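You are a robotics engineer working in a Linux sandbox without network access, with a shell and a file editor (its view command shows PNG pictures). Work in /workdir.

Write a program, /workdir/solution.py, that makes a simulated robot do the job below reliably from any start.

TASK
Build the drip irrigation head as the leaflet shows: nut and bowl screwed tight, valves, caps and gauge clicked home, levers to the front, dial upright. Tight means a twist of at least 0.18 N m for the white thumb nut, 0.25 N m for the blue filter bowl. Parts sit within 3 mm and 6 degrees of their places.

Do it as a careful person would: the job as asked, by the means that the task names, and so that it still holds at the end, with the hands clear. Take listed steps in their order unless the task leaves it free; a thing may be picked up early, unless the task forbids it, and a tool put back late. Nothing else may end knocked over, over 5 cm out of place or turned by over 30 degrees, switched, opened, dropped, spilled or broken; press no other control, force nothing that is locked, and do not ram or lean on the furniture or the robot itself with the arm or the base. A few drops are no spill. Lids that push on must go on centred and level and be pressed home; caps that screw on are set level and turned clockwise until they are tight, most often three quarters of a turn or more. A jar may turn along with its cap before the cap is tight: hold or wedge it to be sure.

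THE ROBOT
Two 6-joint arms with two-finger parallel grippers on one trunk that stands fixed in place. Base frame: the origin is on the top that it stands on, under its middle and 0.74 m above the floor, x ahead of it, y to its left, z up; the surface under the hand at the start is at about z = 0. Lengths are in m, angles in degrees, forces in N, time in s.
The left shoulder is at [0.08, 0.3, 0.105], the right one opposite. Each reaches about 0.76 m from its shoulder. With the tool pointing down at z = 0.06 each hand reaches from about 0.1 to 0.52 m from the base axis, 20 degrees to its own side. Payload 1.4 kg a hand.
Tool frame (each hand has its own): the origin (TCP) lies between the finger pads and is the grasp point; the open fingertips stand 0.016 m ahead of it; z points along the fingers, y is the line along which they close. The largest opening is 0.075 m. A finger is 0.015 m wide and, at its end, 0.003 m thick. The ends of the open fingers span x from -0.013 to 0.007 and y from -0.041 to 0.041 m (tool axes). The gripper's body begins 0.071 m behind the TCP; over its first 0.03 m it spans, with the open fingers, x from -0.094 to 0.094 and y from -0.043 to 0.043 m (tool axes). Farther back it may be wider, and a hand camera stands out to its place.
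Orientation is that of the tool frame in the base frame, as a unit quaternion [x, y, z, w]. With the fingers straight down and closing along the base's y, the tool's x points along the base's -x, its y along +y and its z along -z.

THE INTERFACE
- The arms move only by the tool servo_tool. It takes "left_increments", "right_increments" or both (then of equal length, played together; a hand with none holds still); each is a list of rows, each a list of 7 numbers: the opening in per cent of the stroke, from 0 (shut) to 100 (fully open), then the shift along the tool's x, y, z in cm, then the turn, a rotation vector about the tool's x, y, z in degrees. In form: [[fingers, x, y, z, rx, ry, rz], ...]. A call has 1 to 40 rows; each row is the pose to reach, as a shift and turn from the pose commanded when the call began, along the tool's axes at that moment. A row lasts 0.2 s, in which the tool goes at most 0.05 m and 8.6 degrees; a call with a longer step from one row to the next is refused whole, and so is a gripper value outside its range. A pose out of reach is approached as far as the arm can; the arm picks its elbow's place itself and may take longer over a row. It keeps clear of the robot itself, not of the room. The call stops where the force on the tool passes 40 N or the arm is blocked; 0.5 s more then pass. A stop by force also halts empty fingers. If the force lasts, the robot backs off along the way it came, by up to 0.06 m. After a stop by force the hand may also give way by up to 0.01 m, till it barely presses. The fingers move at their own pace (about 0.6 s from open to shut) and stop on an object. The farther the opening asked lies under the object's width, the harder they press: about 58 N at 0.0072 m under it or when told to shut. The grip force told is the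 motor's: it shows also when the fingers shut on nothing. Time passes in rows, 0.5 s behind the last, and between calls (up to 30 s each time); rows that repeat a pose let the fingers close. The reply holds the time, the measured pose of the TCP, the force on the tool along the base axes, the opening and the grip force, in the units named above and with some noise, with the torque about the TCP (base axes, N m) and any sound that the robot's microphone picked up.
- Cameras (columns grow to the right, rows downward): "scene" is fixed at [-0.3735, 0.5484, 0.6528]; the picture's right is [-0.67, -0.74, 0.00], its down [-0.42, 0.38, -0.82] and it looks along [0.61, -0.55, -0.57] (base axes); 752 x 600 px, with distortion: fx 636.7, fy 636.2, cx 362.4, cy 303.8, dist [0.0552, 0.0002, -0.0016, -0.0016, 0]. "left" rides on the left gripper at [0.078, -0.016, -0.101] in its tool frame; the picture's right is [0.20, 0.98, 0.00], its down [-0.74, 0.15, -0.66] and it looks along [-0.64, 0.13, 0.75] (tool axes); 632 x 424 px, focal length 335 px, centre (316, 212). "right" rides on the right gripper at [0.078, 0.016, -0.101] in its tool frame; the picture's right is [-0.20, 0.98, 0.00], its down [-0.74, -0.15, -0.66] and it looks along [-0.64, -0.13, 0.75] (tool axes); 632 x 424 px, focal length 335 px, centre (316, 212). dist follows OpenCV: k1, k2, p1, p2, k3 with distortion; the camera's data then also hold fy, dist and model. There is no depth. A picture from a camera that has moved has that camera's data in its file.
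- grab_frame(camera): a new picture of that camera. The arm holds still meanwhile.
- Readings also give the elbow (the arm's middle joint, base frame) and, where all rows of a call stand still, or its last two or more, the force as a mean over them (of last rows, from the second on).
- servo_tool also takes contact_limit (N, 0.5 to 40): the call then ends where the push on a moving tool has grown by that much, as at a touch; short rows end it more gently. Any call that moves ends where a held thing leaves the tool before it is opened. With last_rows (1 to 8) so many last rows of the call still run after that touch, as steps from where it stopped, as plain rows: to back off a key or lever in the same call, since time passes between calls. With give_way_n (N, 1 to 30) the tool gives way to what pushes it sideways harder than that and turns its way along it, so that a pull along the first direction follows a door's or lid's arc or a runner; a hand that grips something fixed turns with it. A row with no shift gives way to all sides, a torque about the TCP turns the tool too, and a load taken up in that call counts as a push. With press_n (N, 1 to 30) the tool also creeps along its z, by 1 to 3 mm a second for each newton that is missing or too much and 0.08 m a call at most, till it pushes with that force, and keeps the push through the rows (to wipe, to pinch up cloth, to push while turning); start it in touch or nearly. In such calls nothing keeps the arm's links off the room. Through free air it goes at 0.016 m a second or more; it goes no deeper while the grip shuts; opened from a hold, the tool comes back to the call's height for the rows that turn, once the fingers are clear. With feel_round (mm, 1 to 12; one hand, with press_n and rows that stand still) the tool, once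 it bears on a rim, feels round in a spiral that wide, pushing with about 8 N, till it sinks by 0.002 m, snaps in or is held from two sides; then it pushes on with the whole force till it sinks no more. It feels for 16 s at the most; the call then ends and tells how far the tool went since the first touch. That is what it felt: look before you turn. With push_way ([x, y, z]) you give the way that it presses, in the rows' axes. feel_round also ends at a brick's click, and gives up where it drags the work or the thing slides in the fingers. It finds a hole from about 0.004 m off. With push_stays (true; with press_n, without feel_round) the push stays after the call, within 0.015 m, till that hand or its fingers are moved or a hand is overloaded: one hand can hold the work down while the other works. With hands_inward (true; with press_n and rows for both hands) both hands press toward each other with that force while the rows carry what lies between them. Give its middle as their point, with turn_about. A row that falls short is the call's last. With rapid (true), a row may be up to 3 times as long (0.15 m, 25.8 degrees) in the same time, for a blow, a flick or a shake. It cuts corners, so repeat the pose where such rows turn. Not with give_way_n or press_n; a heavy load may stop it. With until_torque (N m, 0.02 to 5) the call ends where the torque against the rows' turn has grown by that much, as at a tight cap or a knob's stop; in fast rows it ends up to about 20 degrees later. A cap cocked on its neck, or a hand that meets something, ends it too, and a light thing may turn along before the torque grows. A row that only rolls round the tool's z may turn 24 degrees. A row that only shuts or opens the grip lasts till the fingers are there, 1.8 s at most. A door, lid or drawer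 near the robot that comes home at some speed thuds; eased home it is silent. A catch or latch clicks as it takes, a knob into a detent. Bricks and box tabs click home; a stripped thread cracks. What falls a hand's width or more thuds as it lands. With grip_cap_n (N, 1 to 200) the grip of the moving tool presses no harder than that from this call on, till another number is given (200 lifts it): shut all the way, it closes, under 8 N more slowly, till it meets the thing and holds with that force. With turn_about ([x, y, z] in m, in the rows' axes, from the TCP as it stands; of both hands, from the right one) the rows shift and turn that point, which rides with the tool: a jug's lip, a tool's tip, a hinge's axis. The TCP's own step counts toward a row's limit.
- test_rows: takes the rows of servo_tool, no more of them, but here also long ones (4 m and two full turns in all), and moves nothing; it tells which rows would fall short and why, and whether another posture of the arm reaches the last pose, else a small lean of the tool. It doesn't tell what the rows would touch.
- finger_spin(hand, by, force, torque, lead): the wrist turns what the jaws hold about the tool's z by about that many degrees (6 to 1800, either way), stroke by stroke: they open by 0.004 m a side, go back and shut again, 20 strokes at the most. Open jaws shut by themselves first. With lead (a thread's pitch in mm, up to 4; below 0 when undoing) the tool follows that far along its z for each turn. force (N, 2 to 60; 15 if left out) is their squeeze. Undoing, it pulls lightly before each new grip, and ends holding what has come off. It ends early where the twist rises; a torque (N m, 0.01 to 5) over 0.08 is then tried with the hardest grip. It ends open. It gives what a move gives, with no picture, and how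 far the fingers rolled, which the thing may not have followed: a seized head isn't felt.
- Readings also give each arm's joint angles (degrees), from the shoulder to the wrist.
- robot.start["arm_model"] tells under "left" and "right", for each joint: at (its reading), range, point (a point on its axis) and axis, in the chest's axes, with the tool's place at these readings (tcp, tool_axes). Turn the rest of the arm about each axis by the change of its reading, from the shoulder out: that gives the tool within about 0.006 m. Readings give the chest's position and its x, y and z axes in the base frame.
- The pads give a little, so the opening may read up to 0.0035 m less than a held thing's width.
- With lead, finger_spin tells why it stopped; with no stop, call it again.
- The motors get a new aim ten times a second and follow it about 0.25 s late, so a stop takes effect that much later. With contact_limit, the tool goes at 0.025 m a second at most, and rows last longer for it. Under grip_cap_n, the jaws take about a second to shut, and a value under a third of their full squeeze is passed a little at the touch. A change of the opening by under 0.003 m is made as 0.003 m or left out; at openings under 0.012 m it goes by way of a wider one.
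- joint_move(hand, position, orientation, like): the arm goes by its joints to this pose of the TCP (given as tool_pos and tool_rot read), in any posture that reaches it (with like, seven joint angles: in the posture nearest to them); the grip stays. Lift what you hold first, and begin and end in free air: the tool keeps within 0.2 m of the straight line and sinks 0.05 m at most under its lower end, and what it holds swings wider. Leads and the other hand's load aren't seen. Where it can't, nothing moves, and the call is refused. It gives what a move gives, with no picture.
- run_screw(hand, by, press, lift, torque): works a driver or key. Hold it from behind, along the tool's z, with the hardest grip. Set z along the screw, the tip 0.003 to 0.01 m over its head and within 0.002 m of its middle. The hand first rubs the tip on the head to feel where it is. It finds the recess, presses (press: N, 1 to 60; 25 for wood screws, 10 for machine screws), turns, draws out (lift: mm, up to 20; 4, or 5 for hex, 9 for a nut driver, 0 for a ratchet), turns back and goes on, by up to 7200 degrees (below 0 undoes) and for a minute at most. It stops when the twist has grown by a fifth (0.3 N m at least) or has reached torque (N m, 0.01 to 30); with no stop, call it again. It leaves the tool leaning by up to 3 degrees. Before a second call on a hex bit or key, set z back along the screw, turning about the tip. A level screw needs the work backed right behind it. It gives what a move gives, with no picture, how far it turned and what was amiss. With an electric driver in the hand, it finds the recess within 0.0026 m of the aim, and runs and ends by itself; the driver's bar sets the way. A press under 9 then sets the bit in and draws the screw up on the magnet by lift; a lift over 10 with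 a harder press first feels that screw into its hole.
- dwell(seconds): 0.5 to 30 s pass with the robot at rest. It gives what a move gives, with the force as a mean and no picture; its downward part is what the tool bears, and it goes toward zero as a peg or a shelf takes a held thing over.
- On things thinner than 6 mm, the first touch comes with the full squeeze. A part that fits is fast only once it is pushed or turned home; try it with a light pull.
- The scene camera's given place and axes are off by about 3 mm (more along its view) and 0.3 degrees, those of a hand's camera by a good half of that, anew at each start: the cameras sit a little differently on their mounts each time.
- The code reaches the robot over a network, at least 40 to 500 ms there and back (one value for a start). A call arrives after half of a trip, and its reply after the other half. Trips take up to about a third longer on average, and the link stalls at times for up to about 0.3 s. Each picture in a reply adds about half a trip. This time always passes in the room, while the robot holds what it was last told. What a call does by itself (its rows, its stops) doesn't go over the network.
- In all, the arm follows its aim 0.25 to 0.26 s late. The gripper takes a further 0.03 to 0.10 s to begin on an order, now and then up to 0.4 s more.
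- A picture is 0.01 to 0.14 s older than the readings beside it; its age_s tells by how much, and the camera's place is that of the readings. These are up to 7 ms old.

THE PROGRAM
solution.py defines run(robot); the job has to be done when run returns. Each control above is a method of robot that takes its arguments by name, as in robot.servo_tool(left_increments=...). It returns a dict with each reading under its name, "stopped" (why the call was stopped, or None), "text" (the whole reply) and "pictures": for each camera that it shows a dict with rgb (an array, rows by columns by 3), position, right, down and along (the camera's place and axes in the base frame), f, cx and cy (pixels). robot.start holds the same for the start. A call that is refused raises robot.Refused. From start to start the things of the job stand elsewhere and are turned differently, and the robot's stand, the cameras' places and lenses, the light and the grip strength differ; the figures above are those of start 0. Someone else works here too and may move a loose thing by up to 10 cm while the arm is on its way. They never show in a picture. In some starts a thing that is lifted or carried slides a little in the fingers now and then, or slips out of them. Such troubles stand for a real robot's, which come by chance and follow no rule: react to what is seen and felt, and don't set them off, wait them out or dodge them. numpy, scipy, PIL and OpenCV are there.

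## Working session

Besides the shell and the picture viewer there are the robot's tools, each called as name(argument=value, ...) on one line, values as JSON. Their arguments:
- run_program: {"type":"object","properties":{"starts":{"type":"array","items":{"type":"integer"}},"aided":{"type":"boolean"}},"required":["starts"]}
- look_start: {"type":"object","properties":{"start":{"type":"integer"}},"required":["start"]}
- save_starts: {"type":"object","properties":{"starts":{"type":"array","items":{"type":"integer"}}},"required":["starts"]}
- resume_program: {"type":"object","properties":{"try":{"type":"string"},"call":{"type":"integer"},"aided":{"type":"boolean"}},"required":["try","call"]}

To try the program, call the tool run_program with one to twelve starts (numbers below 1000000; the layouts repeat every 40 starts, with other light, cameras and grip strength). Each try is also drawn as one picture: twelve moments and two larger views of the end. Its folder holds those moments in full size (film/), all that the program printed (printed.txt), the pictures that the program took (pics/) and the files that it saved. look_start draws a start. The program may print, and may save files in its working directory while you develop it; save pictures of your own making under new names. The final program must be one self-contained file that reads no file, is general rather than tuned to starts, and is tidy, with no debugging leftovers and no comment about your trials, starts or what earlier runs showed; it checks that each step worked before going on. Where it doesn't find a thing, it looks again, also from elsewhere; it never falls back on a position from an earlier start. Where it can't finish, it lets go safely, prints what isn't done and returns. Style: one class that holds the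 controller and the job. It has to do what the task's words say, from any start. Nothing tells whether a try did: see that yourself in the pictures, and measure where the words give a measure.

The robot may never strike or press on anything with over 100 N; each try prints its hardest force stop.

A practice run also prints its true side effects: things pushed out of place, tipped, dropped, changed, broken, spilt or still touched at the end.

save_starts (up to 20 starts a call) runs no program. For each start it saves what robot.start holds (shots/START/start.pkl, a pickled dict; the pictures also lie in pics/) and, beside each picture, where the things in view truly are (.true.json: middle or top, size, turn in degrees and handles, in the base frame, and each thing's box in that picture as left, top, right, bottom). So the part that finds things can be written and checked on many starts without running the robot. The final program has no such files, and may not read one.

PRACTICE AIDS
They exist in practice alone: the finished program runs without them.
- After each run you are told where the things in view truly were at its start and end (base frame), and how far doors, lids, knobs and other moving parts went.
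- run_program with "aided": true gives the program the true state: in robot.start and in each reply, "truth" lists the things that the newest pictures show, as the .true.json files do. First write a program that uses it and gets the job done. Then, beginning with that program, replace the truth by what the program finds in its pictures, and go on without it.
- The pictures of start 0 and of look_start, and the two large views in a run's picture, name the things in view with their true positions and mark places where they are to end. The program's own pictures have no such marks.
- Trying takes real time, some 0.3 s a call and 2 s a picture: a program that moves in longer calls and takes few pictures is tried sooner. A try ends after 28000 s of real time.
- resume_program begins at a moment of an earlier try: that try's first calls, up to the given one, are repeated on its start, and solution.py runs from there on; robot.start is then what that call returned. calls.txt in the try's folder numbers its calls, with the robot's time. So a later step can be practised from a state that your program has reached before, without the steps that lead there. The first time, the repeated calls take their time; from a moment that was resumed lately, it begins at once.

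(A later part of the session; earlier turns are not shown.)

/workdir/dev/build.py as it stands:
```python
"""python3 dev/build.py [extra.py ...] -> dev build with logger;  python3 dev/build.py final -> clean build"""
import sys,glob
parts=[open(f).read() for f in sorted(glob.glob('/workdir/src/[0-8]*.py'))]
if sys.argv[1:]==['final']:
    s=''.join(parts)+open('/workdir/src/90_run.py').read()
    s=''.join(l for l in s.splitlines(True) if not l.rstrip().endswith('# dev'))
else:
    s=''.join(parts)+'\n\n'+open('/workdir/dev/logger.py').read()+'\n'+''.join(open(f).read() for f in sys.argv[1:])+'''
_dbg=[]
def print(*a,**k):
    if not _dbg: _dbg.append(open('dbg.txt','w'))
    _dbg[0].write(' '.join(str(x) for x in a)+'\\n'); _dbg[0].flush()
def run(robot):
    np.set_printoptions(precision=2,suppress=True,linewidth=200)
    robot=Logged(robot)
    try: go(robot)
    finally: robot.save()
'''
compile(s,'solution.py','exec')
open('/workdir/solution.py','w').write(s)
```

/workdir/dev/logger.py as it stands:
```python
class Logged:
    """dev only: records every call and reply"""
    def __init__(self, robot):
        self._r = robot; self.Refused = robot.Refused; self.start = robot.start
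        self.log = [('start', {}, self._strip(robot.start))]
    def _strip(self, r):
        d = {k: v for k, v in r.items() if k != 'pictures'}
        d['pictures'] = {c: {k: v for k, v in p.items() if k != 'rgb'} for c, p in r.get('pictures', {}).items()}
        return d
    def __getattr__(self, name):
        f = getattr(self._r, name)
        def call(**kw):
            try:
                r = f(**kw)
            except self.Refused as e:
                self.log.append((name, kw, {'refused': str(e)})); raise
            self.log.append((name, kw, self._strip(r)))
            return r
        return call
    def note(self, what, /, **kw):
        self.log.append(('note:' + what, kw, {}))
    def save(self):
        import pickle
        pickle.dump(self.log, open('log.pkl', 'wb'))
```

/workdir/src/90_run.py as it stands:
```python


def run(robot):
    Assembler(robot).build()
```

```bash
cd /workdir && python3 dev/build.py final && python3 dev/names.py | grep -v "unused local"; awk 'length>120' solution.py; grep -n "# dev\|truth\|versus" solution.py; cp -r src src_bak_047; cp solution.py v/final_047.py; diff v/final_045.py solution.py
```

```text
960:# How far the truth may lie from the readings: the joints' zeros, sag, play and scale, then the places of
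1248:        """The change of frame from the plain model to the truth, with what the last picture has added."""
2076a2077
>         A head shows little but its barbs, so it is tried at other turns before it is taken to have slid.
2087c2088
<             doubt[3:, 3:] += np.outer(guess[:3, 2], guess[:3, 2]) * (4 * DEG * lever_shows) ** 2
---
>             doubt[3:, 3:] += np.outer(guess[:3, 2], guess[:3, 2]) * (4 * DEG * (lever_shows or spin != 0)) ** 2
2090a2092,2095
>         if load.kind is HEAD and fit.score < 0.55:
>             spun = best_fit(fitted(0, 0.8, 1.2, 0, spin=spin) for spin in range(-40, 41, 10))
>             if spun.score > fit.score + 0.15:
>                 fit, load.gripped = spun, turned_like(load.gripped, inverse(tool) @ spun.pose)
2101,2102c2106,2107
<         plain_to_see = length(pixels[1] - pixels[0]) > 4
<         if slid.score > max(fit.score + (0.1 if plain_to_see or load.troubles else 0.3), 0.35):
---
>         plain_to_see = length(pixels[1] - pixels[0]) > 10
>         if slid.score > max(fit.score + (0.1 if load.troubles else 0.2 if plain_to_see else 0.3), 0.35):
```

run_program(starts=[355,356,357,359,360,361,362,363,364,365,366,367])

```text
start 355: the program ran to its end; ended at 1530 s after 698 calls; force stops 0; side effects: none; picture: runs/047_start355/film.png
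truly, at the start (base frame, m): red sealing ring middle [0.25, 0.22, 0.015], turned -90.0 degrees; orange filter pack middle [0.474, -0.214, 0.007], turned -60.0 degrees; orange filter pack middle [0.231, 0.32, 0.007], turned -102.0 degrees; orange filter pack middle [0.164, 0.172, 0.007], turned 151.0 degrees; orange filter pack middle [0.492, -0.09, 0.007], turned -47.0 degrees; blue filter bowl middle [0.45, 0.153, 0.029], turned -62.0 degrees; small white cap middle [0.439, 0.002, 0.009], turned -179.0 degrees; pressure gauge middle [0.429, -0.074, 0.017], turned 112.0 degrees; red valve middle [0.392, -0.325, 0.042], turned -90.0 degrees; black outlet head middle [0.164, -0.379, 0.016], turned -108.0 degrees; blue valve middle [0.392, -0.195, 0.042], turned -90.0 degrees; black outlet head middle [0.252, -0.402, 0.016], turned -64.0 degrees; yellow valve middle [0.392, -0.39, 0.042], turned -90.0 degrees; black outlet head middle [0.296, -0.351, 0.016], turned -79.0 degrees; green valve middle [0.392, -0.26, 0.042], turned -90.0 degrees; black outlet head middle [0.389, -0.467, 0.013], turned -65.0 degrees
truly, at the end (base frame, m): red sealing ring middle [0.27, 0.065, 0.053], turned -58.0 degrees; blue filter bowl middle [0.27, 0.065, 0.111], turned 161.0 degrees; small white cap middle [0.27, 0.065, 0.164], turned -179.0 degrees; pressure gauge middle [0.27, -0.02, 0.066], turned -90.0 degrees; red valve middle [0.262, -0.09, 0.078], turned -89.0 degrees; black outlet head middle [0.27, -0.194, 0.116], turned 178.0 degrees; blue valve middle [0.262, -0.142, 0.078], turned -90.0 degrees; black outlet head middle [0.27, -0.142, 0.116], turned 1.0 degrees; yellow valve middle [0.262, -0.194, 0.078], turned -90.0 degrees; black outlet head middle [0.27,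 -0.09, 0.116], turned -92.0 degrees; green valve middle [0.262, -0.246, 0.078], turned -89.0 degrees; black outlet head middle [0.269, -0.246, 0.116], turned -2.0 degrees
The head is built.

start 356: the program ran to its end; ended at 1509 s after 698 calls; force stops 0; side effects: none; picture: runs/047_start356/film.png
truly, at the start (base frame, m): red sealing ring middle [0.25, 0.27, 0.015], turned -90.0 degrees; orange filter pack middle [0.416, 0.18, 0.007], turned -96.0 degrees; orange filter pack middle [0.474, 0.087, 0.007], turned -163.0 degrees; orange filter pack middle [0.357, 0.397, 0.007], turned 51.0 degrees; orange filter pack middle [0.387, 0.299, 0.007], turned -121.0 degrees; white thumb nut middle [0.222, 0.403, 0.008], turned -71.0 degrees; blue filter bowl middle [0.5, 0.306, 0.029], turned -139.0 degrees; small white cap middle [0.4, 0.112, 0.009], turned -110.0 degrees; pressure gauge middle [0.412, -0.018, 0.018], turned 15.0 degrees; red valve middle [0.392, -0.275, 0.042], turned -90.0 degrees; black outlet head middle [0.168, -0.327, 0.016], turned -78.0 degrees; blue valve middle [0.392, -0.145, 0.042], turned -90.0 degrees; black outlet head middle [0.169, -0.253, 0.013], turned 4.0 degrees; yellow valve middle [0.392, -0.34, 0.042], turned -90.0 degrees; black outlet head middle [0.221, -0.308, 0.013], turned 106.0 degrees; green valve middle [0.392, -0.21, 0.042], turned -90.0 degrees
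truly, at the end (base frame, m): red sealing ring middle [0.269, 0.116, 0.053], turned -180.0 degrees; blue filter bowl middle [0.27, 0.115, 0.111], turned 85.0 degrees; small white cap middle [0.27, 0.115, 0.164], turned -110.0 degrees; pressure gauge middle [0.27, 0.03, 0.066], turned -90.0 degrees; red valve middle [0.262, -0.04, 0.078], turned -89.0 degrees; black outlet head middle [0.269, -0.092, 0.116], turned -91.0 degrees; blue valve middle [0.262, -0.092, 0.078], turned -88.0 degrees; black outlet head middle [0.268, -0.196, 0.116], turned 91.0 degrees; yellow valve middle [0.262, -0.144, 0.078], turned -90.0 degrees; black outlet head middle [0.269, -0.144, 0.116], turned -90.0 degrees; green valve middle [0.261, -0.196, 0.078], turned -90.0 degrees; black outlet head middle [0.27, -0.04, 0.116], turned -91.0 degrees
Trouble: the fingers did not close on the pack (gap 0 mm).
Trouble: the pack is not where it was seen.
Trouble: the yellow valve slid through the fingers.
The head is built.

start 357: the program ran to its end; ended at 1522 s after 623 calls; force stops 0; side effects: none; picture: runs/047_start357/film.png
truly, at the start (base frame, m): red sealing ring middle [0.25, 0.22, 0.015], turned -90.0 degrees; orange filter pack middle [0.483, -0.034, 0.007], turned 44.0 degrees; orange filter pack middle [0.574, 0.284, 0.007], turned -178.0 degrees; orange filter pack middle [0.086, 0.091, 0.007], turned 90.0 degrees; orange filter pack middle [0.359, 0.181, 0.007], turned -178.0 degrees; white thumb nut middle [0.342, 0.271, 0.008], turned -77.0 degrees; blue filter bowl middle [0.505, 0.134, 0.029], turned -136.0 degrees; small white cap middle [0.352, 0.105, 0.009], turned 43.0 degrees; pressure gauge middle [0.4, -0.115, 0.03], turned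 -90.0 degrees; red valve middle [0.392, -0.325, 0.042], turned -90.0 degrees; black outlet head middle [0.183, -0.299, 0.016], turned -107.0 degrees; blue valve middle [0.392, -0.195, 0.042], turned -90.0 degrees; black outlet head middle [0.172, -0.411, 0.016], turned -101.0 degrees; yellow valve middle [0.392, -0.39, 0.042], turned -90.0 degrees; black outlet head middle [0.24, -0.37, 0.013], turned 157.0 degrees; green valve middle [0.392, -0.26, 0.042], turned -90.0 degrees
truly, at the end (base frame, m): red sealing ring middle [0.27, 0.064, 0.053], turned -68.0 degrees; blue filter bowl middle [0.27, 0.065, 0.111], turned 69.0 degrees; small white cap middle [0.27, 0.065, 0.164], turned 29.0 degrees; pressure gauge middle [0.27, -0.02, 0.066], turned -90.0 degrees; red valve middle [0.262, -0.09, 0.078], turned -89.0 degrees; black outlet head middle [0.27, -0.09, 0.116], turned -93.0 degrees; blue valve middle [0.262, -0.142, 0.078], turned -90.0 degrees; yellow valve middle [0.262, -0.194, 0.078], turned -90.0 degrees; black outlet head middle [0.27, -0.246, 0.116], turned -179.0 degrees; green valve middle [0.262, -0.246, 0.078], turned -89.0 degrees
Trouble: the pack is not where it was seen.
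The head is built.

start 359: the program ran to its end; ended at 1321 s after 626 calls; force stops 0; side effects: none; picture: runs/047_start359/film.png
truly, at the start (base frame, m): red sealing ring middle [0.25, 0.32, 0.015], turned -90.0 degrees; orange filter pack middle [0.194, 0.446, 0.007], turned -63.0 degrees; orange filter pack middle [0.092, 0.067, 0.007], turned -126.0 degrees; orange filter pack middle [0.452, 0.136, 0.007], turned -49.0 degrees; orange filter pack middle [0.177, 0.273, 0.007], turned -87.0 degrees; blue filter bowl middle [0.441, 0.36, 0.029], turned 37.0 degrees; small white cap middle [0.384, 0.098, 0.009], turned 141.0 degrees; pressure gauge middle [0.4, -0.015, 0.03], turned -90.0 degrees; red valve middle [0.392, -0.225, 0.042], turned -90.0 degrees; black outlet head middle [0.187, -0.212, 0.013], turned -12.0 degrees; blue valve middle [0.392, -0.095, 0.042], turned -90.0 degrees; black outlet head middle [0.253, -0.268, 0.016], turned -117.0 degrees; yellow valve middle [0.392, -0.29, 0.042], turned -90.0 degrees; black outlet head middle [0.303, -0.243, 0.016], turned -84.0 degrees; green valve middle [0.392, -0.16, 0.042], turned -90.0 degrees; black outlet head middle [0.239, -0.321, 0.016], turned -98.0 degrees
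truly, at the end (base frame, m): red sealing ring middle [0.27, 0.165, 0.053], turned -180.0 degrees; blue filter bowl middle [0.27, 0.165, 0.111], turned 94.0 degrees; small white cap middle [0.27, 0.165, 0.164], turned -173.0 degrees; pressure gauge middle [0.27, 0.08, 0.066], turned -89.0 degrees; red valve middle [0.262, 0.01, 0.078], turned -89.0 degrees; black outlet head middle [0.27, -0.147, 0.117], turned -1.0 degrees; blue valve middle [0.262, -0.042, 0.078], turned -89.0 degrees; black outlet head middle [0.27, 0.01, 0.116], turned 1.0 degrees; yellow valve middle [0.262, -0.094, 0.078], turned -89.0 degrees; black outlet head middle [0.27, -0.094, 0.116], turned 177.0 degrees; green valve middle [0.262, -0.147, 0.078], turned -89.0 degrees; black outlet head middle [0.27, -0.042, 0.116], turned -94.0 degrees
The head is built.

start 360: the program ran to its end; ended at 1419 s after 690 calls; force stops 0; side effects: none; picture: runs/047_start360/film.png
truly, at the start (base frame, m): red sealing ring middle [0.25, 0.32, 0.015], turned -90.0 degrees; orange filter pack middle [0.14, 0.098, 0.007], turned -112.0 degrees; orange filter pack middle [0.636, 0.175, 0.007], turned -106.0 degrees; orange filter pack middle [0.492, 0.23, 0.007], turned -60.0 degrees; white thumb nut middle [0.207, 0.432, 0.008], turned -69.0 degrees; blue filter bowl middle [0.459, 0.331, 0.029], turned -3.0 degrees; pressure gauge middle [0.4, -0.015, 0.03], turned -90.0 degrees; red valve middle [0.392, -0.225, 0.042], turned -90.0 degrees; black outlet head middle [0.16, -0.259, 0.016], turned -105.0 degrees; blue valve middle [0.392, -0.095, 0.042], turned -90.0 degrees; black outlet head middle [0.162, -0.18, 0.016], turned -120.0 degrees; yellow valve middle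 [0.392, -0.29, 0.042], turned -90.0 degrees; black outlet head middle [0.212, -0.243, 0.016], turned -97.0 degrees; green valve middle [0.392, -0.16, 0.042], turned -90.0 degrees; black outlet head middle [0.272, -0.29, 0.016], turned -127.0 degrees; leaflet middle [0.613, -0.175, 0.133], turned -78.0 degrees
truly, at the end (base frame, m): red sealing ring middle [0.269, 0.165, 0.053], turned -121.0 degrees; blue filter bowl middle [0.27, 0.165, 0.111], turned -159.0 degrees; small white cap middle [0.27, 0.165, 0.164], turned 137.0 degrees; pressure gauge middle [0.27, 0.08, 0.066], turned -90.0 degrees; red valve middle [0.262, 0.01, 0.078], turned -89.0 degrees; black outlet head middle [0.269, -0.146, 0.116], turned -88.0 degrees; blue valve middle [0.262, -0.042, 0.078], turned -89.0 degrees; black outlet head middle [0.27, -0.094, 0.116], turned -92.0 degrees; yellow valve middle [0.262, -0.094, 0.078], turned -90.0 degrees; black outlet head middle [0.27, 0.01, 0.116], turned -93.0 degrees; green valve middle [0.262, -0.146, 0.078], turned -89.0 degrees; black outlet head middle [0.27, -0.042, 0.116], turned -89.0 degrees
Trouble: the nut is not where it was seen.
The head is built.

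start 361: the program ran to its end; ended at 1434 s after 682 calls; force stops 0; side effects: none; picture: runs/047_start361/film.png
truly, at the start (base frame, m): red sealing ring middle [0.25, 0.32, 0.015], turned -90.0 degrees; orange filter pack middle [0.385, 0.188, 0.007], turned -25.0 degrees; orange filter pack middle [0.502, 0.094, 0.007], turned -14.0 degrees; orange filter pack middle [0.095, 0.136, 0.007], turned -50.0 degrees; orange filter pack middle [0.366, 0.356, 0.007], turned 76.0 degrees; white thumb nut middle [0.253, 0.481, 0.008], turned 150.0 degrees; blue filter bowl middle [0.489, 0.284, 0.029], turned 168.0 degrees; small white cap middle [0.345, 0.03, 0.009], turned -98.0 degrees; pressure gauge middle [0.4, -0.015, 0.03], turned -90.0 degrees; red valve middle [0.392, -0.225, 0.042], turned -90.0 degrees; black outlet head middle [0.192, -0.127, 0.016], turned -78.0 degrees; blue valve middle [0.392, -0.095, 0.042], turned -90.0 degrees; black outlet head middle [0.265, -0.359, 0.013], turned -90.0 degrees; yellow valve middle [0.392, -0.29, 0.042], turned -90.0 degrees; black outlet head middle [0.241, -0.245, 0.016], turned -96.0 degrees; green valve middle [0.392, -0.16, 0.042], turned -90.0 degrees
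truly, at the end (base frame, m): red sealing ring middle [0.269, 0.165, 0.053], turned -69.0 degrees; blue filter bowl middle [0.27, 0.165, 0.111], turned 100.0 degrees; small white cap middle [0.27, 0.165, 0.164], turned -53.0 degrees; pressure gauge middle [0.27, 0.08, 0.066], turned -91.0 degrees; red valve middle [0.262, 0.01, 0.078], turned -89.0 degrees; black outlet head middle [0.27, -0.042, 0.116], turned -91.0 degrees; blue valve middle [0.262, -0.042, 0.078], turned -90.0 degrees; black outlet head middle [0.27, -0.146, 0.116], turned 180.0 degrees; yellow valve middle [0.262, -0.094, 0.078], turned -90.0 degrees; black outlet head middle [0.27, 0.01, 0.116], turned -91.0 degrees; green valve middle [0.262, -0.146, 0.078], turned -89.0 degrees; black outlet head middle [0.27, -0.094, 0.116], turned 178.0 degrees
Trouble: the fingers did not close on the pack (gap 0 mm).
Trouble: the pack is not where it was seen.
Trouble: the fingers did not close on the head (gap 32 mm).
The head is built.

start 362: the program ran to its end; ended at 1576 s after 701 calls; force stops 0; side effects: none; picture: runs/047_start362/film.png
truly, at the start (base frame, m): red sealing ring middle [0.25, 0.22, 0.015], turned -90.0 degrees; orange filter pack middle [0.574, 0.279, 0.007], turned 112.0 degrees; orange filter pack middle [0.371, 0.162, 0.007], turned 107.0 degrees; orange filter pack middle [0.409, 0.278, 0.007], turned 165.0 degrees; orange filter pack middle [0.045, 0.158, 0.007], turned 131.0 degrees; white thumb nut middle [0.33, 0.261, 0.008], turned -165.0 degrees; blue filter bowl middle [0.48, 0.16, 0.029], turned 74.0 degrees; red valve middle [0.392, -0.325, 0.042], turned -90.0 degrees; black outlet head middle [0.193, -0.357, 0.016], turned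 -97.0 degrees; blue valve middle [0.392, -0.195, 0.042], turned -90.0 degrees; black outlet head middle [0.15, -0.436, 0.013], turned 52.0 degrees; yellow valve middle [0.392, -0.39, 0.042], turned -90.0 degrees; black outlet head middle [0.163, -0.239, 0.013], turned 25.0 degrees; green valve middle [0.392, -0.26, 0.042], turned -90.0 degrees; black outlet head middle [0.329, -0.452, 0.016], turned -82.0 degrees; drip manifold middle [0.27, -0.07, 0.07], turned -90.0 degrees
truly, at the end (base frame, m): blue filter bowl middle [0.27, 0.065, 0.111], turned -169.0 degrees; small white cap middle [0.27, 0.065, 0.164], turned -68.0 degrees; pressure gauge middle [0.27, -0.02, 0.066], turned -90.0 degrees; red valve middle [0.262, -0.09, 0.078], turned -90.0 degrees; black outlet head middle [0.27, -0.09, 0.116], turned -2.0 degrees; blue valve middle [0.262, -0.142, 0.078], turned -90.0 degrees; black outlet head middle [0.27, -0.194, 0.117], turned -180.0 degrees; yellow valve middle [0.262, -0.194, 0.078], turned -90.0 degrees; black outlet head middle [0.269, -0.245, 0.116], turned -180.0 degrees; green valve middle [0.262, -0.246, 0.078], turned -89.0 degrees; black outlet head middle [0.27, -0.142, 0.116], turned -93.0 degrees
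The head is built.

start 363: the program ran to its end; ended at 1374 s after 634 calls; force stops 0; side effects: none; picture: runs/047_start363/film.png
truly, at the start (base frame, m): red sealing ring middle [0.25, 0.22, 0.015], turned -90.0 degrees; orange filter pack middle [0.47, -0.167, 0.007], turned 12.0 degrees; orange filter pack middle [0.382, 0.425, 0.007], turned 11.0 degrees; orange filter pack middle [0.407, 0.116, 0.007], turned -127.0 degrees; orange filter pack middle [0.322, 0.313, 0.007], turned 82.0 degrees; white thumb nut middle [0.273, 0.414, 0.008], turned 36.0 degrees; blue filter bowl middle [0.444, 0.249, 0.029], turned 91.0 degrees; pressure gauge middle [0.4, -0.115, 0.03], turned -90.0 degrees; red valve middle [0.392, -0.325, 0.042], turned -90.0 degrees; black outlet head middle [0.24, -0.359, 0.016], turned -81.0 degrees; blue valve middle [0.392, -0.195, 0.042], turned -90.0 degrees; black outlet head middle [0.166, -0.398, 0.016], turned -112.0 degrees; yellow valve middle [0.392, -0.39, 0.042], turned -90.0 degrees; black outlet head middle [0.291, -0.327, 0.016], turned -87.0 degrees; green valve middle [0.392, -0.26, 0.042], turned -90.0 degrees; black outlet head middle [0.302, -0.389, 0.016], turned -109.0 degrees
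truly, at the end (base frame, m): red sealing ring middle [0.27, 0.065, 0.053], turned -79.0 degrees; blue filter bowl middle [0.27, 0.065, 0.111], turned 176.0 degrees; small white cap middle [0.27, 0.065, 0.164], turned -42.0 degrees; pressure gauge middle [0.27, -0.02, 0.066], turned -90.0 degrees; red valve middle [0.262, -0.09, 0.078], turned -90.0 degrees; blue valve middle [0.262, -0.142, 0.078], turned -89.0 degrees; black outlet head middle [0.269, -0.246, 0.116], turned -1.0 degrees; yellow valve middle [0.262, -0.194, 0.078], turned -89.0 degrees; green valve middle [0.262, -0.246, 0.078], turned -90.0 degrees
Trouble: the head slipped out of the fingers.
The head is built.

start 364: the program ran to its end; ended at 1524 s after 669 calls; force stops 0; side effects: none; picture: runs/047_start364/film.png
truly, at the start (base frame, m): orange filter pack middle [0.127, 0.158, 0.007], turned -79.0 degrees; orange filter pack middle [0.165, 0.0, 0.007], turned 5.0 degrees; orange filter pack middle [0.48, -0.088, 0.007], turned 102.0 degrees; orange filter pack middle [0.081, 0.006, 0.007], turned 175.0 degrees; white thumb nut middle [0.329, 0.253, 0.008], turned -165.0 degrees; blue filter bowl middle [0.51, 0.308, 0.029], turned 145.0 degrees; small white cap middle [0.373, 0.052, 0.009], turned -96.0 degrees; pressure gauge middle [0.398, -0.037, 0.024], turned -1.0 degrees; red valve middle [0.392, -0.325, 0.042], turned -90.0 degrees; black outlet head middle [0.154, -0.358, 0.016], turned -115.0 degrees; blue valve middle [0.392, -0.195, 0.042], turned -90.0 degrees; black outlet head middle [0.253, -0.457, 0.016], turned -69.0 degrees; yellow valve middle [0.392, -0.39, 0.042], turned -90.0 degrees; black outlet head middle [0.301, -0.335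, 0.016], turned -72.0 degrees; green valve middle [0.392, -0.26, 0.042], turned -90.0 degrees; black outlet head middle [0.331, -0.393, 0.016], turned -61.0 degrees
truly, at the end (base frame, m): blue filter bowl middle [0.27, 0.065, 0.111], turned -154.0 degrees; small white cap middle [0.27, 0.065, 0.164], turned -97.0 degrees; pressure gauge middle [0.27, -0.02, 0.066], turned -90.0 degrees; red valve middle [0.262, -0.09, 0.078], turned -89.0 degrees; black outlet head middle [0.268, -0.246, 0.117], turned -93.0 degrees; blue valve middle [0.262, -0.142, 0.078], turned -89.0 degrees; black outlet head middle [0.27, -0.142, 0.116], turned -1.0 degrees; yellow valve middle [0.261, -0.194, 0.078], turned -89.0 degrees; black outlet head middle [0.27, -0.09, 0.116], turned -91.0 degrees; green valve middle [0.261, -0.246, 0.078], turned -89.0 degrees; black outlet head middle [0.269, -0.195, 0.117], turned -92.0 degrees
Trouble: the bowl is not where it was seen.
The head is built.

start 365: the program ran to its end; ended at 1822 s after 793 calls; force stops 0; side effects: none; picture: runs/047_start365/film.png
truly, at the start (base frame, m): red sealing ring middle [0.25, 0.27, 0.015], turned -90.0 degrees; orange filter pack middle [0.611, 0.083, 0.007], turned -34.0 degrees; orange filter pack middle [0.117, 0.055, 0.007], turned 167.0 degrees; orange filter pack middle [0.392, 0.099, 0.007], turned 151.0 degrees; orange filter pack middle [0.472, 0.388, 0.007], turned 21.0 degrees; white thumb nut middle [0.248, 0.448, 0.008], turned 145.0 degrees; blue filter bowl middle [0.407, 0.269, 0.029], turned 95.0 degrees; small white cap middle [0.357, 0.03, 0.009], turned -64.0 degrees; pressure gauge middle [0.4, -0.065, 0.03], turned -90.0 degrees;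 red valve middle [0.392, -0.275, 0.042], turned -90.0 degrees; black outlet head middle [0.133, -0.199, 0.013], turned 7.0 degrees; blue valve middle [0.392, -0.145, 0.042], turned -90.0 degrees; black outlet head middle [0.245, -0.288, 0.013], turned -23.0 degrees; yellow valve middle [0.392, -0.34, 0.042], turned -90.0 degrees; black outlet head middle [0.299, -0.306, 0.016], turned -90.0 degrees; green valve middle [0.392, -0.21, 0.042], turned -90.0 degrees
truly, at the end (base frame, m): red sealing ring middle [0.271, 0.115, 0.053], turned -56.0 degrees; blue filter bowl middle [0.27, 0.115, 0.111], turned -171.0 degrees; small white cap middle [0.27, 0.115, 0.164], turned -19.0 degrees; pressure gauge middle [0.27, 0.03, 0.066], turned -90.0 degrees; red valve middle [0.262, -0.04, 0.078], turned -89.0 degrees; black outlet head middle [0.27, -0.196, 0.116], turned 1.0 degrees; blue valve middle [0.262, -0.092, 0.078], turned -89.0 degrees; black outlet head middle [0.27, -0.092, 0.116], turned -1.0 degrees; yellow valve middle [0.262, -0.144, 0.078], turned -89.0 degrees; black outlet head middle [0.27, -0.04, 0.116], turned -94.0 degrees; green valve middle [0.262, -0.196, 0.078], turned -89.0 degrees; black outlet head middle [0.27, -0.144, 0.116], turned -179.0 degrees
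Trouble: the pack is not where it was seen.
Trouble: the pack is not where it was seen.
Trouble: the gauge slipped out of the fingers.
The head is built.

start 366: the program ran to its end; ended at 1559 s after 753 calls; force stops 0; side effects: none; picture: runs/047_start366/film.png
truly, at the start (base frame, m): red sealing ring middle [0.25, 0.12, 0.015], turned -90.0 degrees; orange filter pack middle [0.377, 0.014, 0.007], turned -69.0 degrees; orange filter pack middle [0.51, -0.034, 0.007], turned -39.0 degrees; orange filter pack middle [0.154, 0.129, 0.007], turned 3.0 degrees; orange filter pack middle [0.338, 0.163, 0.007], turned -157.0 degrees; white thumb nut middle [0.348, 0.265, 0.008], turned -77.0 degrees; blue filter bowl middle [0.466, 0.156, 0.029], turned 139.0 degrees; small white cap middle [0.365, -0.125, 0.009], turned -93.0 degrees; pressure gauge middle [0.4, -0.215, 0.03], turned -90.0 degrees; red valve middle [0.392, -0.425, 0.042], turned -90.0 degrees; black outlet head middle [0.174, -0.309, 0.016], turned -84.0 degrees; blue valve middle [0.392, -0.295, 0.042], turned -90.0 degrees; yellow valve middle [0.392, -0.49, 0.042], turned -90.0 degrees; black outlet head middle [0.295, -0.428, 0.016], turned -62.0 degrees; green valve middle [0.392, -0.36, 0.042], turned -90.0 degrees; drip manifold middle [0.27, -0.17, 0.07], turned -90.0 degrees
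truly, at the end (base frame, m): red sealing ring middle [0.269, -0.035, 0.053], turned -68.0 degrees; blue filter bowl middle [0.27, -0.035, 0.111], turned 55.0 degrees; small white cap middle [0.27, -0.035, 0.164], turned -92.0 degrees; pressure gauge middle [0.27, -0.12, 0.066], turned -90.0 degrees; red valve middle [0.262, -0.19, 0.078], turned -90.0 degrees; black outlet head middle [0.27, -0.242, 0.116], turned -92.0 degrees; blue valve middle [0.262, -0.242, 0.078], turned -89.0 degrees; black outlet head middle [0.27, -0.346, 0.117], turned 179.0 degrees; yellow valve middle [0.262, -0.294, 0.078], turned -90.0 degrees; black outlet head middle [0.27, -0.19, 0.116], turned -89.0 degrees; green valve middle [0.262, -0.346, 0.078], turned -90.0 degrees; black outlet head middle [0.27, -0.294, 0.116], turned 179.0 degrees; drip manifold middle [0.27, -0.17, 0.07], turned -90.0 degrees
Trouble: the fingers did not close on the ring (gap 0 mm).
Trouble: the fingers did not close on the pack (gap 0 mm).
Trouble: the pack is not where it was seen.
The head is built.

start 367: the program ran to its end; ended at 1055 s after 521 calls; force stops 4, the hardest at 46 N; side effects: none; picture: runs/047_start367/film.png
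truly, at the start (base frame, m): red sealing ring middle [0.25, 0.02, 0.015], turned -90.0 degrees; orange filter pack middle [0.509, -0.421, 0.007], turned -135.0 degrees; orange filter pack middle [0.486, -0.221, 0.007], turned 19.0 degrees; orange filter pack middle [0.138, -0.024, 0.007], turned -3.0 degrees; blue filter bowl middle [0.416, -0.053, 0.056], turned -95.0 degrees; small white cap middle [0.392, -0.216, 0.009], turned 19.0 degrees; pressure gauge middle [0.4, -0.315, 0.03], turned -90.0 degrees; red valve middle [0.392, -0.525, 0.042], turned -90.0 degrees; black outlet head middle [0.113, -0.552, 0.013], turned -70.0 degrees; blue valve middle [0.392, -0.395, 0.042], turned -90.0 degrees; black outlet head middle [0.177, -0.597, 0.013], turned -8.0 degrees; yellow valve middle [0.392, -0.59, 0.042], turned -90.0 degrees; black outlet head middle [0.178, -0.455, 0.016], turned -63.0 degrees; green valve middle [0.392, -0.46, 0.042], turned -90.0 degrees; black outlet head middle [0.242, -0.631, 0.013], turned 36.0 degrees; drip manifold middle [0.27, -0.27, 0.07], turned -90.0 degrees
truly, at the end (base frame, m): red sealing ring middle [0.271, -0.147, 0.067], turned -112.0 degrees; orange filter pack middle [0.509, -0.421, 0.007], turned -135.0 degrees; orange filter pack middle [0.486, -0.221, 0.007], turned 19.0 degrees; orange filter pack middle [0.141, -0.195, 0.007], turned -84.0 degrees; orange filter pack middle [0.138, -0.024, 0.007], turned -3.0 degrees; white thumb nut middle [0.338, 0.046, 0.008], turned 38.0 degrees; blue filter bowl middle [0.416, -0.053, 0.056], turned -95.0 degrees; small white cap middle [0.392, -0.216, 0.009], turned 19.0 degrees; pressure gauge middle [0.4, -0.315, 0.03], turned -90.0 degrees; red valve middle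 [0.392, -0.525, 0.042], turned -90.0 degrees; black outlet head middle [0.113, -0.552, 0.013], turned -70.0 degrees; blue valve middle [0.392, -0.395, 0.042], turned -90.0 degrees; black outlet head middle [0.177, -0.597, 0.013], turned -8.0 degrees; yellow valve middle [0.392, -0.59, 0.042], turned -90.0 degrees; black outlet head middle [0.178, -0.455, 0.016], turned -63.0 degrees; green valve middle [0.392, -0.46, 0.042], turned -90.0 degrees
Trouble: the ring is not on the neck.
Trouble: the ring is not on the neck.
Trouble: no ring is to be seen.
Trouble: the fingers stand on something.
Trouble: the fingers stand on something.
Trouble: the ring is not on the neck.
Trouble: the ring is not on the neck.
Trouble: the ring is not on the neck.
Trouble: the fingers stand on something.
Trouble: the fingers stand on something.
Trouble: the fingers stand on something.
Trouble: the fingers stand on something.
Trouble: the ring is not on the neck.
Trouble: the ring is not on the neck.
Trouble: no ring is to be seen.
Trouble: the ring is not on the neck.
Stopped: the ring could not be fitted.
Not fitted: ring, pack, pack, pack, pack, nut, bowl, gauge, cap, red valve, blue valve, yellow valve, green valve, head, head, head, head.
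```

View /workdir/runs/047_start367/film.png

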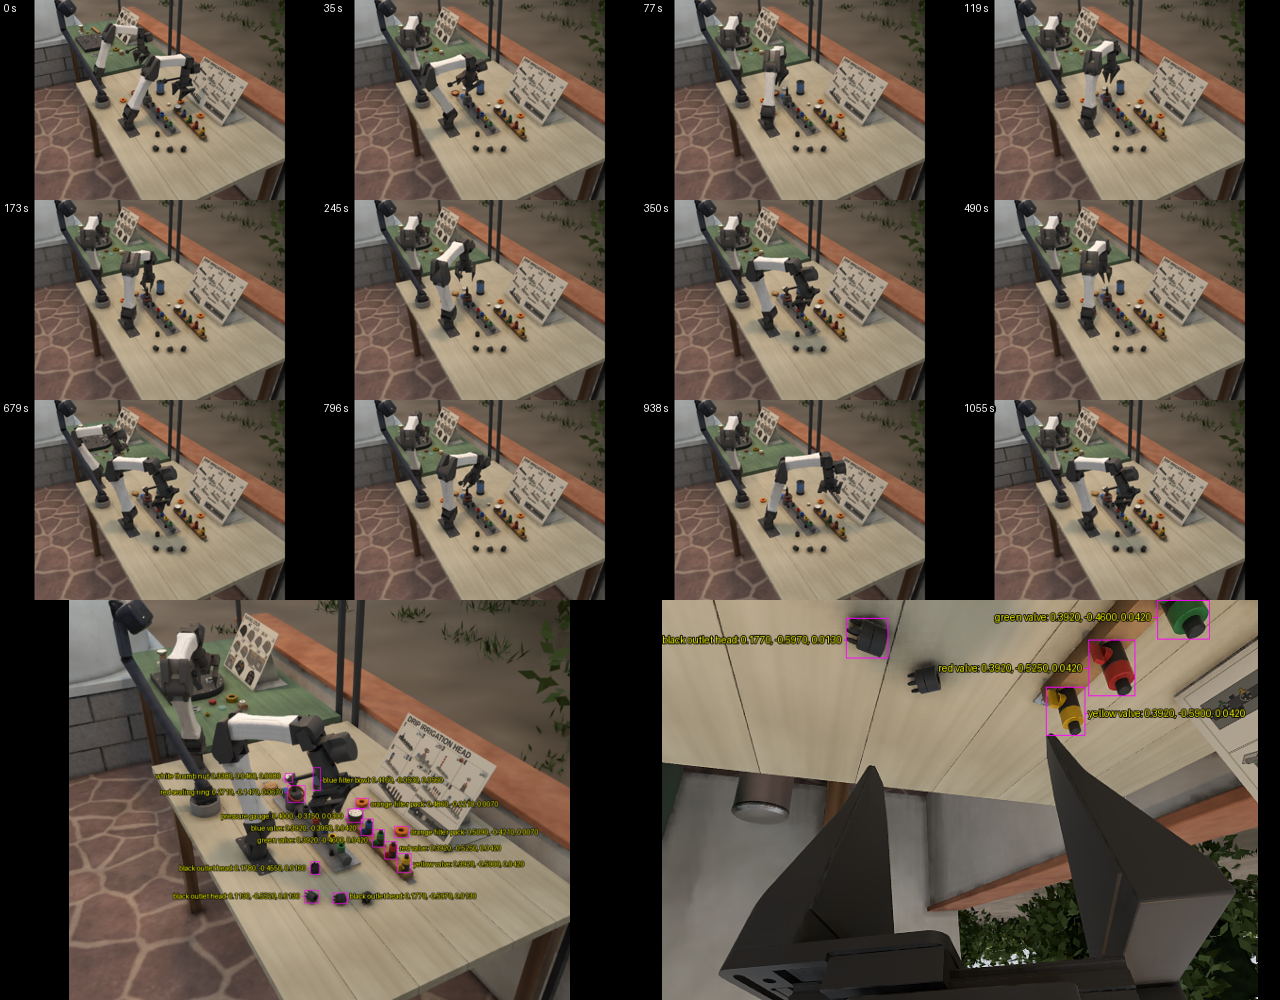

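```bash
cd /workdir && ls runs/047_start367/pics | grep png | tr '\n' ' '; grep grab runs/047_start367/calls.txt | awk '{printf "%s:%s ",$1,$2}'; ls runs/047_start367 runs/047_start367/film
```

```text
000_left.png 000_right.png 000_scene.png 006_scene.png 009_left.png 011_left.png 014_left.png 017_left.png 021_right.png 023_right.png 026_right.png 028_right.png 031_right.png 034_right.png 036_right.png 039_right.png 042_right.png 044_right.png 047_right.png 055_right.png 066_right.png 068_right.png 077_right.png 079_right.png 088_right.png 090_right.png 099_right.png 101_right.png 109_right.png 111_right.png 120_right.png 122_right.png 130_right.png 132_right.png 134_right.png 138_right.png 140_right.png 143_right.png 145_right.png 153_right.png 155_right.png 157_right.png 161_right.png 163_right.png 166_right.png 168_right.png 170_right.png 173_right.png 175_right.png 177_right.png 180_right.png 182_right.png 184_right.png 186_right.png 189_right.png 191_right.png 193_right.png 195_right.png 198_right.png 200_right.png 202_right.png 204_right.png 206_right.png 210_left.png 212_left.png 214_left.png 218_right.png 220_right.png 222_right.png 224_right.png 226_right.png 229_right.png 231_right.png 233_right.png 235_right.png 237_right.png 240_right.png 248_right.png 258_right.png 267_right.png 269_right.png 271_right.png 274_right.png 276_right.png 283_right.png 285_right.png 291_right.png 293_right.png 295_right.png 297_right.png 305_right.png 307_right.png 315_right.png 318_right.png 320_right.png 326_right.png 328_right.png 330_right.png 332_right.png 341_right.png 343_right.png 345_right.png 348_right.png 350_right.png 352_right.png 354_right.png 357_right.png 359_right.png 361_right.png 363_right.png 365_right.png 367_right.png 369_right.png 371_right.png 374_right.png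 376_right.png 378_right.png 380_right.png 382_right.png 384_right.png 386_right.png 388_right.png 392_left.png 394_left.png 396_left.png 398_left.png 401_right.png 410_right.png 412_right.png 414_right.png 417_right.png 419_right.png 421_right.png 426_right.png 434_right.png 440_right.png 442_right.png 444_right.png 457_right.png 467_right.png 469_right.png 471_right.png 474_right.png 476_right.png 484_right.png 486_right.png 488_right.png 491_right.png 493_right.png 495_right.png 497_right.png 499_right.png 501_right.png 504_right.png 506_right.png 508_right.png 510_right.png 512_right.png 514_right.png 516_right.png 518_right.png 520_right.png 522_right.png 525_right.png 527_right.png 529_right.png 531_right.png 533_right.png 535_right.png 537_right.png 540_left.png 542_left.png 545_right.png 548_right.png 550_right.png 553_left.png 556_left.png 559_right.png 570_right.png 572_right.png 574_right.png 5:8.8 7:15.1 9:20.0 11:22.7 13:27.6 16:35.2 18:38.1 20:42.4 22:47.2 24:49.8 26:55.6 28:59.3 30:63.6 32:69.2 34:73.0 36:76.8 42:89.7 51:104.4 53:107.6 60:120.6 62:122.7 69:136.9 71:138.9 78:152.1 80:154.3 87:167.4 89:170.3 96:183.7 98:185.9 105:199.5 107:201.5 109:203.6 112:208.4 114:213.5 116:218.1 118:224.0 125:237.2 127:239.2 129:241.2 132:246.6 134:252.0 136:258.9 138:262.9 140:266.6 142:273.2 144:278.4 146:283.4 148:289.6 150:292.4 152:297.9 154:302.6 156:307.6 158:312.4 160:316.2 162:319.9 164:328.0 166:330.5 168:334.7 170:341.1 172:344.8 175:352.7 177:356.1 179:360.6 182:371.2 184:375.1 186:378.2 188:382.2 190:386.8 192:391.5 194:395.1 196:401.0 198:405.5 200:409.3 202:417.1 210:430.6 219:451.4 227:465.9 229:467.9 231:469.9 234:475.3 236:479.9 242:491.5 244:493.7 250:505.9 252:507.9 254:509.9 256:512.2 263:525.8 265:528.3 273:542.9 275:545.0 277:547.0 283:559.4 285:561.4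 287:563.4 289:565.4 297:580.0 299:581.9 301:583.9 304:589.1 306:593.6 308:598.7 310:602.2 312:607.1 314:610.6 316:613.7 318:617.6 320:620.9 322:625.0 324:631.6 326:636.6 328:641.4 330:644.2 332:649.8 334:653.1 336:657.7 338:661.9 340:664.9 342:668.0 345:678.9 347:682.1 349:686.8 351:690.2 354:701.7 362:716.0 364:717.9 366:720.0 369:725.5 371:729.2 373:734.6 378:748.5 385:762.1 391:773.4 393:777.4 395:782.3 407:806.5 417:823.1 419:825.1 421:827.0 424:832.2 426:836.1 433:849.9 435:851.9 437:853.9 440:859.1 442:863.3 444:869.6 446:874.1 448:878.0 450:882.6 452:887.2 454:894.4 456:901.6 458:906.7 460:910.6 462:916.5 464:919.5 466:924.1 468:929.3 470:933.7 472:937.9 474:943.1 476:945.4 478:949.2 480:953.9 482:958.9 484:962.4 487:972.8 489:975.5 492:984.2 494:988.3 496:995.4 499:1006.1 502:1012.0 505:1026.6 515:1043.4 517:1045.1 519:1047.0 runs/047_start367:
calls.txt
film
film.png
pics
printed.txt
solution.py

runs/047_start367/film:
00_0s.png
01_35s.png
02_77s.png
03_119s.png
04_173s.png
05_245s.png
06_350s.png
07_490s.png
08_679s.png
09_796s.png
10_938s.png
11_1055s.png
```

```bash
cd /workdir && cat > dev/pp.py <<'E'
"""pp.py RUN cols scale pic..: pictures by number"""
import sys,glob
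from PIL import Image,ImageDraw
run,cols,sc=sys.argv[1],int(sys.argv[2]),float(sys.argv[3]); ps=sys.argv[4:]
W,H=int(632*sc),int(424*sc); im=Image.new('RGB',(W*cols,H*((len(ps)+cols-1)//cols)))
for i,p in enumerate(ps):
    f=glob.glob('/workdir/runs/%s/pics/%03d_*.png'%(run,int(p)))[0]
    q=Image.open(f).convert('RGB').resize((W,H),Image.LANCZOS); ImageDraw.Draw(q).text((3,3),p,fill=(255,255,0)); im.paste(q,(W*(i%cols),H*(i//cols)))
im.save('/workdir/v/a.png')
E
python3 dev/pp.py 047_start367 3 0.75 47 55 66 68 77 79 88 90 99 101 109 111
```

```text
(no output)
```

View /workdir/v/a.png

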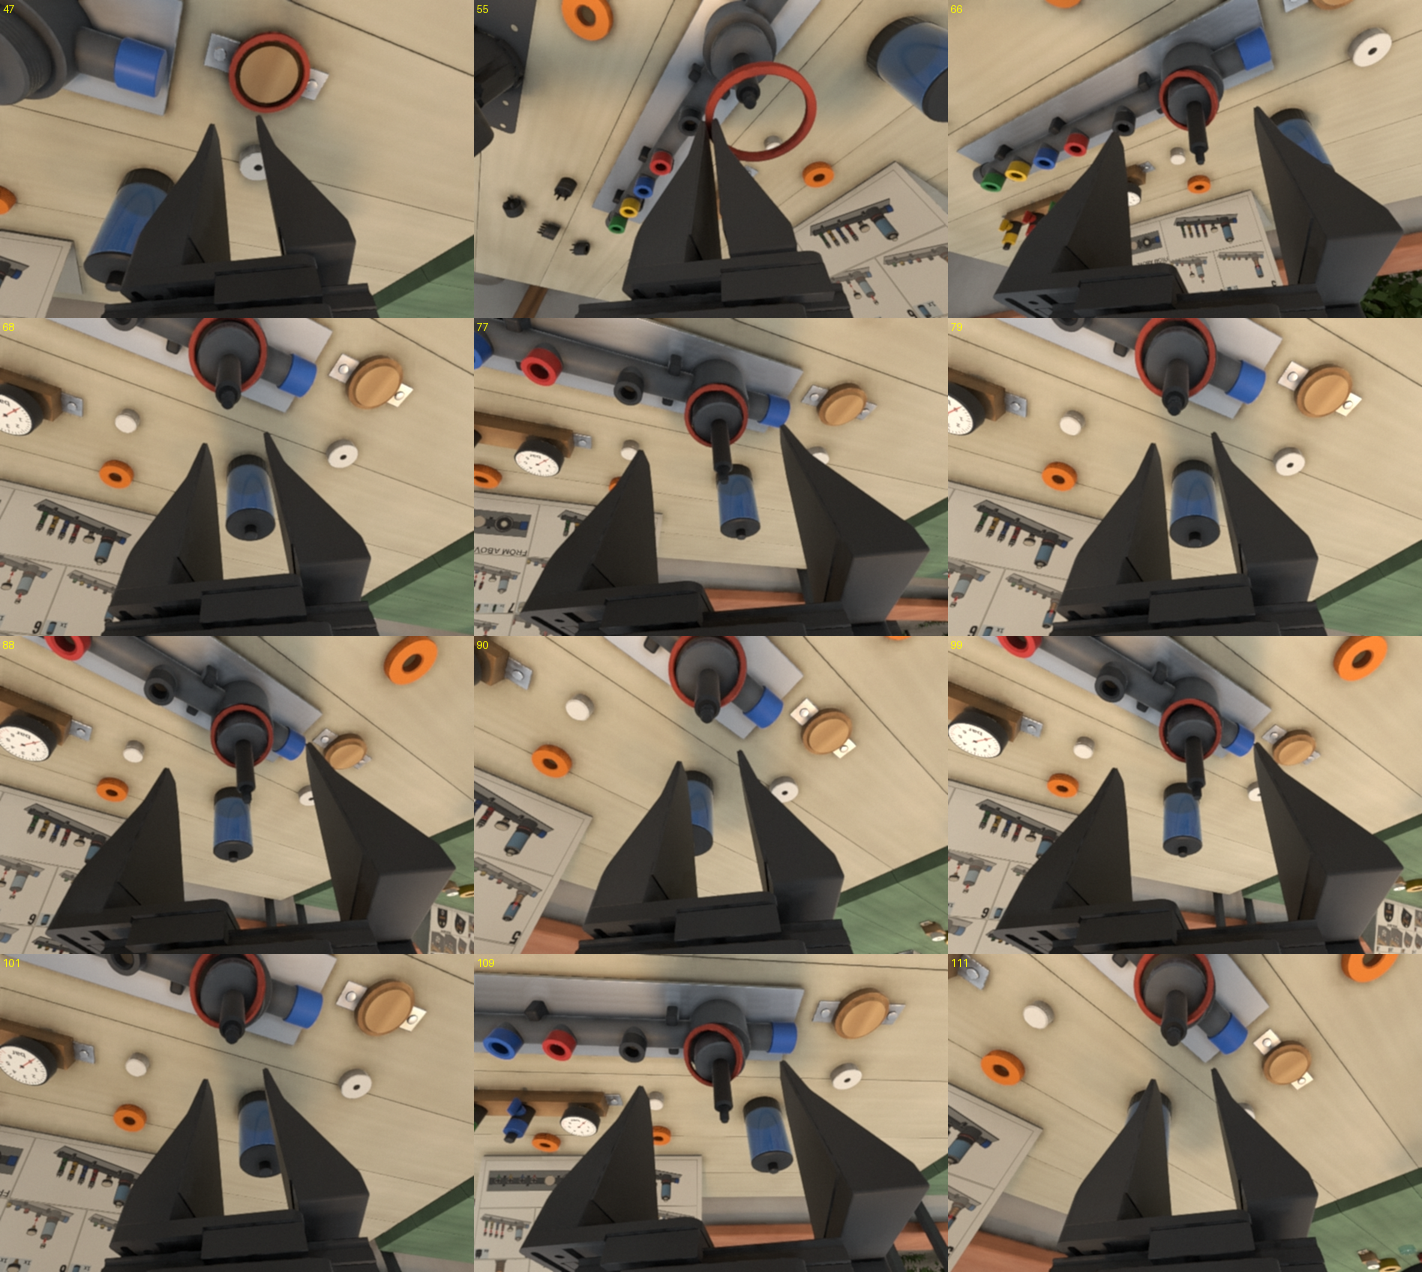

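```bash
cd /workdir && grep -n -A12 "^RING_ON_NECK\|^RING_ON_STAND" src/*.py | cut -d- -f3- | head -40; sed -n '/^def find_ring/,/^def /p' src/2*.py; sed -n 80,112p src/10_models.py; grep -n "^RING =" -A3 src/10_models.py
```

```text
src/10_models.py:164:RING_ON_STAND = ring_poses(RING_STAND, ((15, 17, 2), (12, 16, 8), (29, 20, 5.5)))
src/10_models.py:165:RING_ON_NECK = ring_poses(np.array([0, FILTER_Y, 50]) * MM, ((10, 58, 0), (12, 66, 0), (22, 67, 1.5), (31, 67.5, 4)))

MAST = joined(rod((0, 50), 52, "steel", traced=False), rod((50, 100), 40, "black", traced=False),
              beam(np.array([0, 0, 0.07]), np.array([-0.3, 0, 0.75]), 30))
ARM_FOOT = joined(rod((0, 150), 40, "black", traced=False), block((-38, 38), (-103, 103), (0, 8), "black", False))
HAND = joined(block((-95, 10), (-70, 70), (-100, -55), "black", False),
              block((-45, 10), (-55, 55), (-55, 18), "black", False),
              rod((-170, -100), 42, "black", (-44, 0), traced=False),
              block((10, 102), (-38, 38), (-126, -84), "black", False))

LEAFLET_LEAN = pose(axes=about(1, 28 * DEG))
LEAFLET = joined(placed(block((-3, 12), (-213, 213), (0, 302), "white", False), LEAFLET_LEAN),
                 block((120, 195), (-213, 213), (0, 215), "white", False),
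def find_ring(view, guesses, others):
    """The best fit of the ring near any of the guesses."""
    doubt = spread(np.array([1.2, 1.2, 2]) * MM, np.array([4, 4, 0.01]) * DEG)
    rough = [fit_model(view, RING.shape, guess, doubt, others, 0, (4,)) for guess in guesses]
    rough.sort(key=lambda fit: -fit.score)
    return best_fit(fit_model(view, RING.shape, fit.pose, doubt, others, 0, (3, 2, 2)) for fit in rough[:6])


def guesses_at(view, kind, pixel, size, stations, others, tops):
RACK_HOLES = np.array([[130, y, 8] for y in (-45, -125, -190, -255, -320)]) * MM
RACK_TOPS = np.array([[130, y, 22] for y in (-85, -157, -222, -287)]) * MM
RING_STAND = np.array([-20, 290, 12]) * MM
TOPS = np.array([0, 7.1, 21.3]) * MM
BENCH_TOP = np.array([[-360, -585], [500, 585]]) * MM
FIXTURES = joined(
    block((-44.2, 44.2), (-219.5, 219.5), (0, 7.1), "steel"),
    rod((-196.8, 190.7), 14, "grey", (24, 0), axis=1),
    rod((190.7, 215.1), 16.2, "blue", (24, 0), axis=1),
    rod((-212.9, -196.8), 16.1, "grey", (24, 0), axis=1),
    rod((7.1, 48.4), 31.9, "grey", (0, FILTER_Y)),
    rod((48.4, 70), 24.4, "grey", (0, FILTER_Y)),
    rod((70, 124.5), 7.7, "black", (0, FILTER_Y)),
    rod((124.5, 137.3), 3.8, "black", (0, FILTER_Y)),
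    rod((30, 56.6), 12, "grey", (0, GAUGE_Y), 6.5),
    *[rod((30, 41.4), 12, "grey", (0, y)) for y in SOCKET_Y.values()],
    *[rod((41.4, 57), 12.3, colour, (0, y), 6.5) for colour, y in SOCKET_Y.items()],
    *[block((13.2 * side, 23 * side), (y - 5, y + 5), (7.1, 28.8), "black")
      for side in (-1, 1) for y in (87, -46, -150)],
    block((114, 146), (-340.3, -19.7), (0, 21.3), "wood"),
    block((118.6, 141.4), (-19.7, 1.2), (0, 2.8), "steel"),
    block((118.6, 141.4), (-361.2, -340.3), (0, 2.8), "steel"),
    rod((0, 10.6), 27, "wood", (-20, 290)),
    rod((10.6, 15.9), 21.2, "wood", (-20, 290)),
    block((-31.4, -8.6), (242.5, 337.5), (0, 2.8), "steel"))


def lowest_point(shape):
    """Height of the shape's lowest point."""
    slope = np.abs(shape["axes"][:, 2]) * shape["half"]
    reach = np.where(shape["round"], length(slope[:, :2]) + slope[:, 2], slope.sum(1))
    return (shape["centre"][:, 2] - reach).min()

147:RING = part_kind("ring", "rubber", rod((0, 5.5), 29.4, "rubber", bore=24.9), 6, 4.5, 4, (-3, 6), (0, 20, 32))
148-PACK = part_kind("pack", "orange", rod((0, 13.2), 20.8, "orange", bore=8.4), 14, 42, 8, (0, 14), (0, 90), squeeze=20)
149-NUT = part_kind("nut", "white", rod((0, 14), 18, "white", bore=3.9), 15, 36, 8, (0, 15), (0, 90), squeeze=35)
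150-CAP = part_kind("cap", "white", joined(rod((0, 11), 11.4, "white", bore=6.5), rod((11, 16.5), 11.4, "white")),
```

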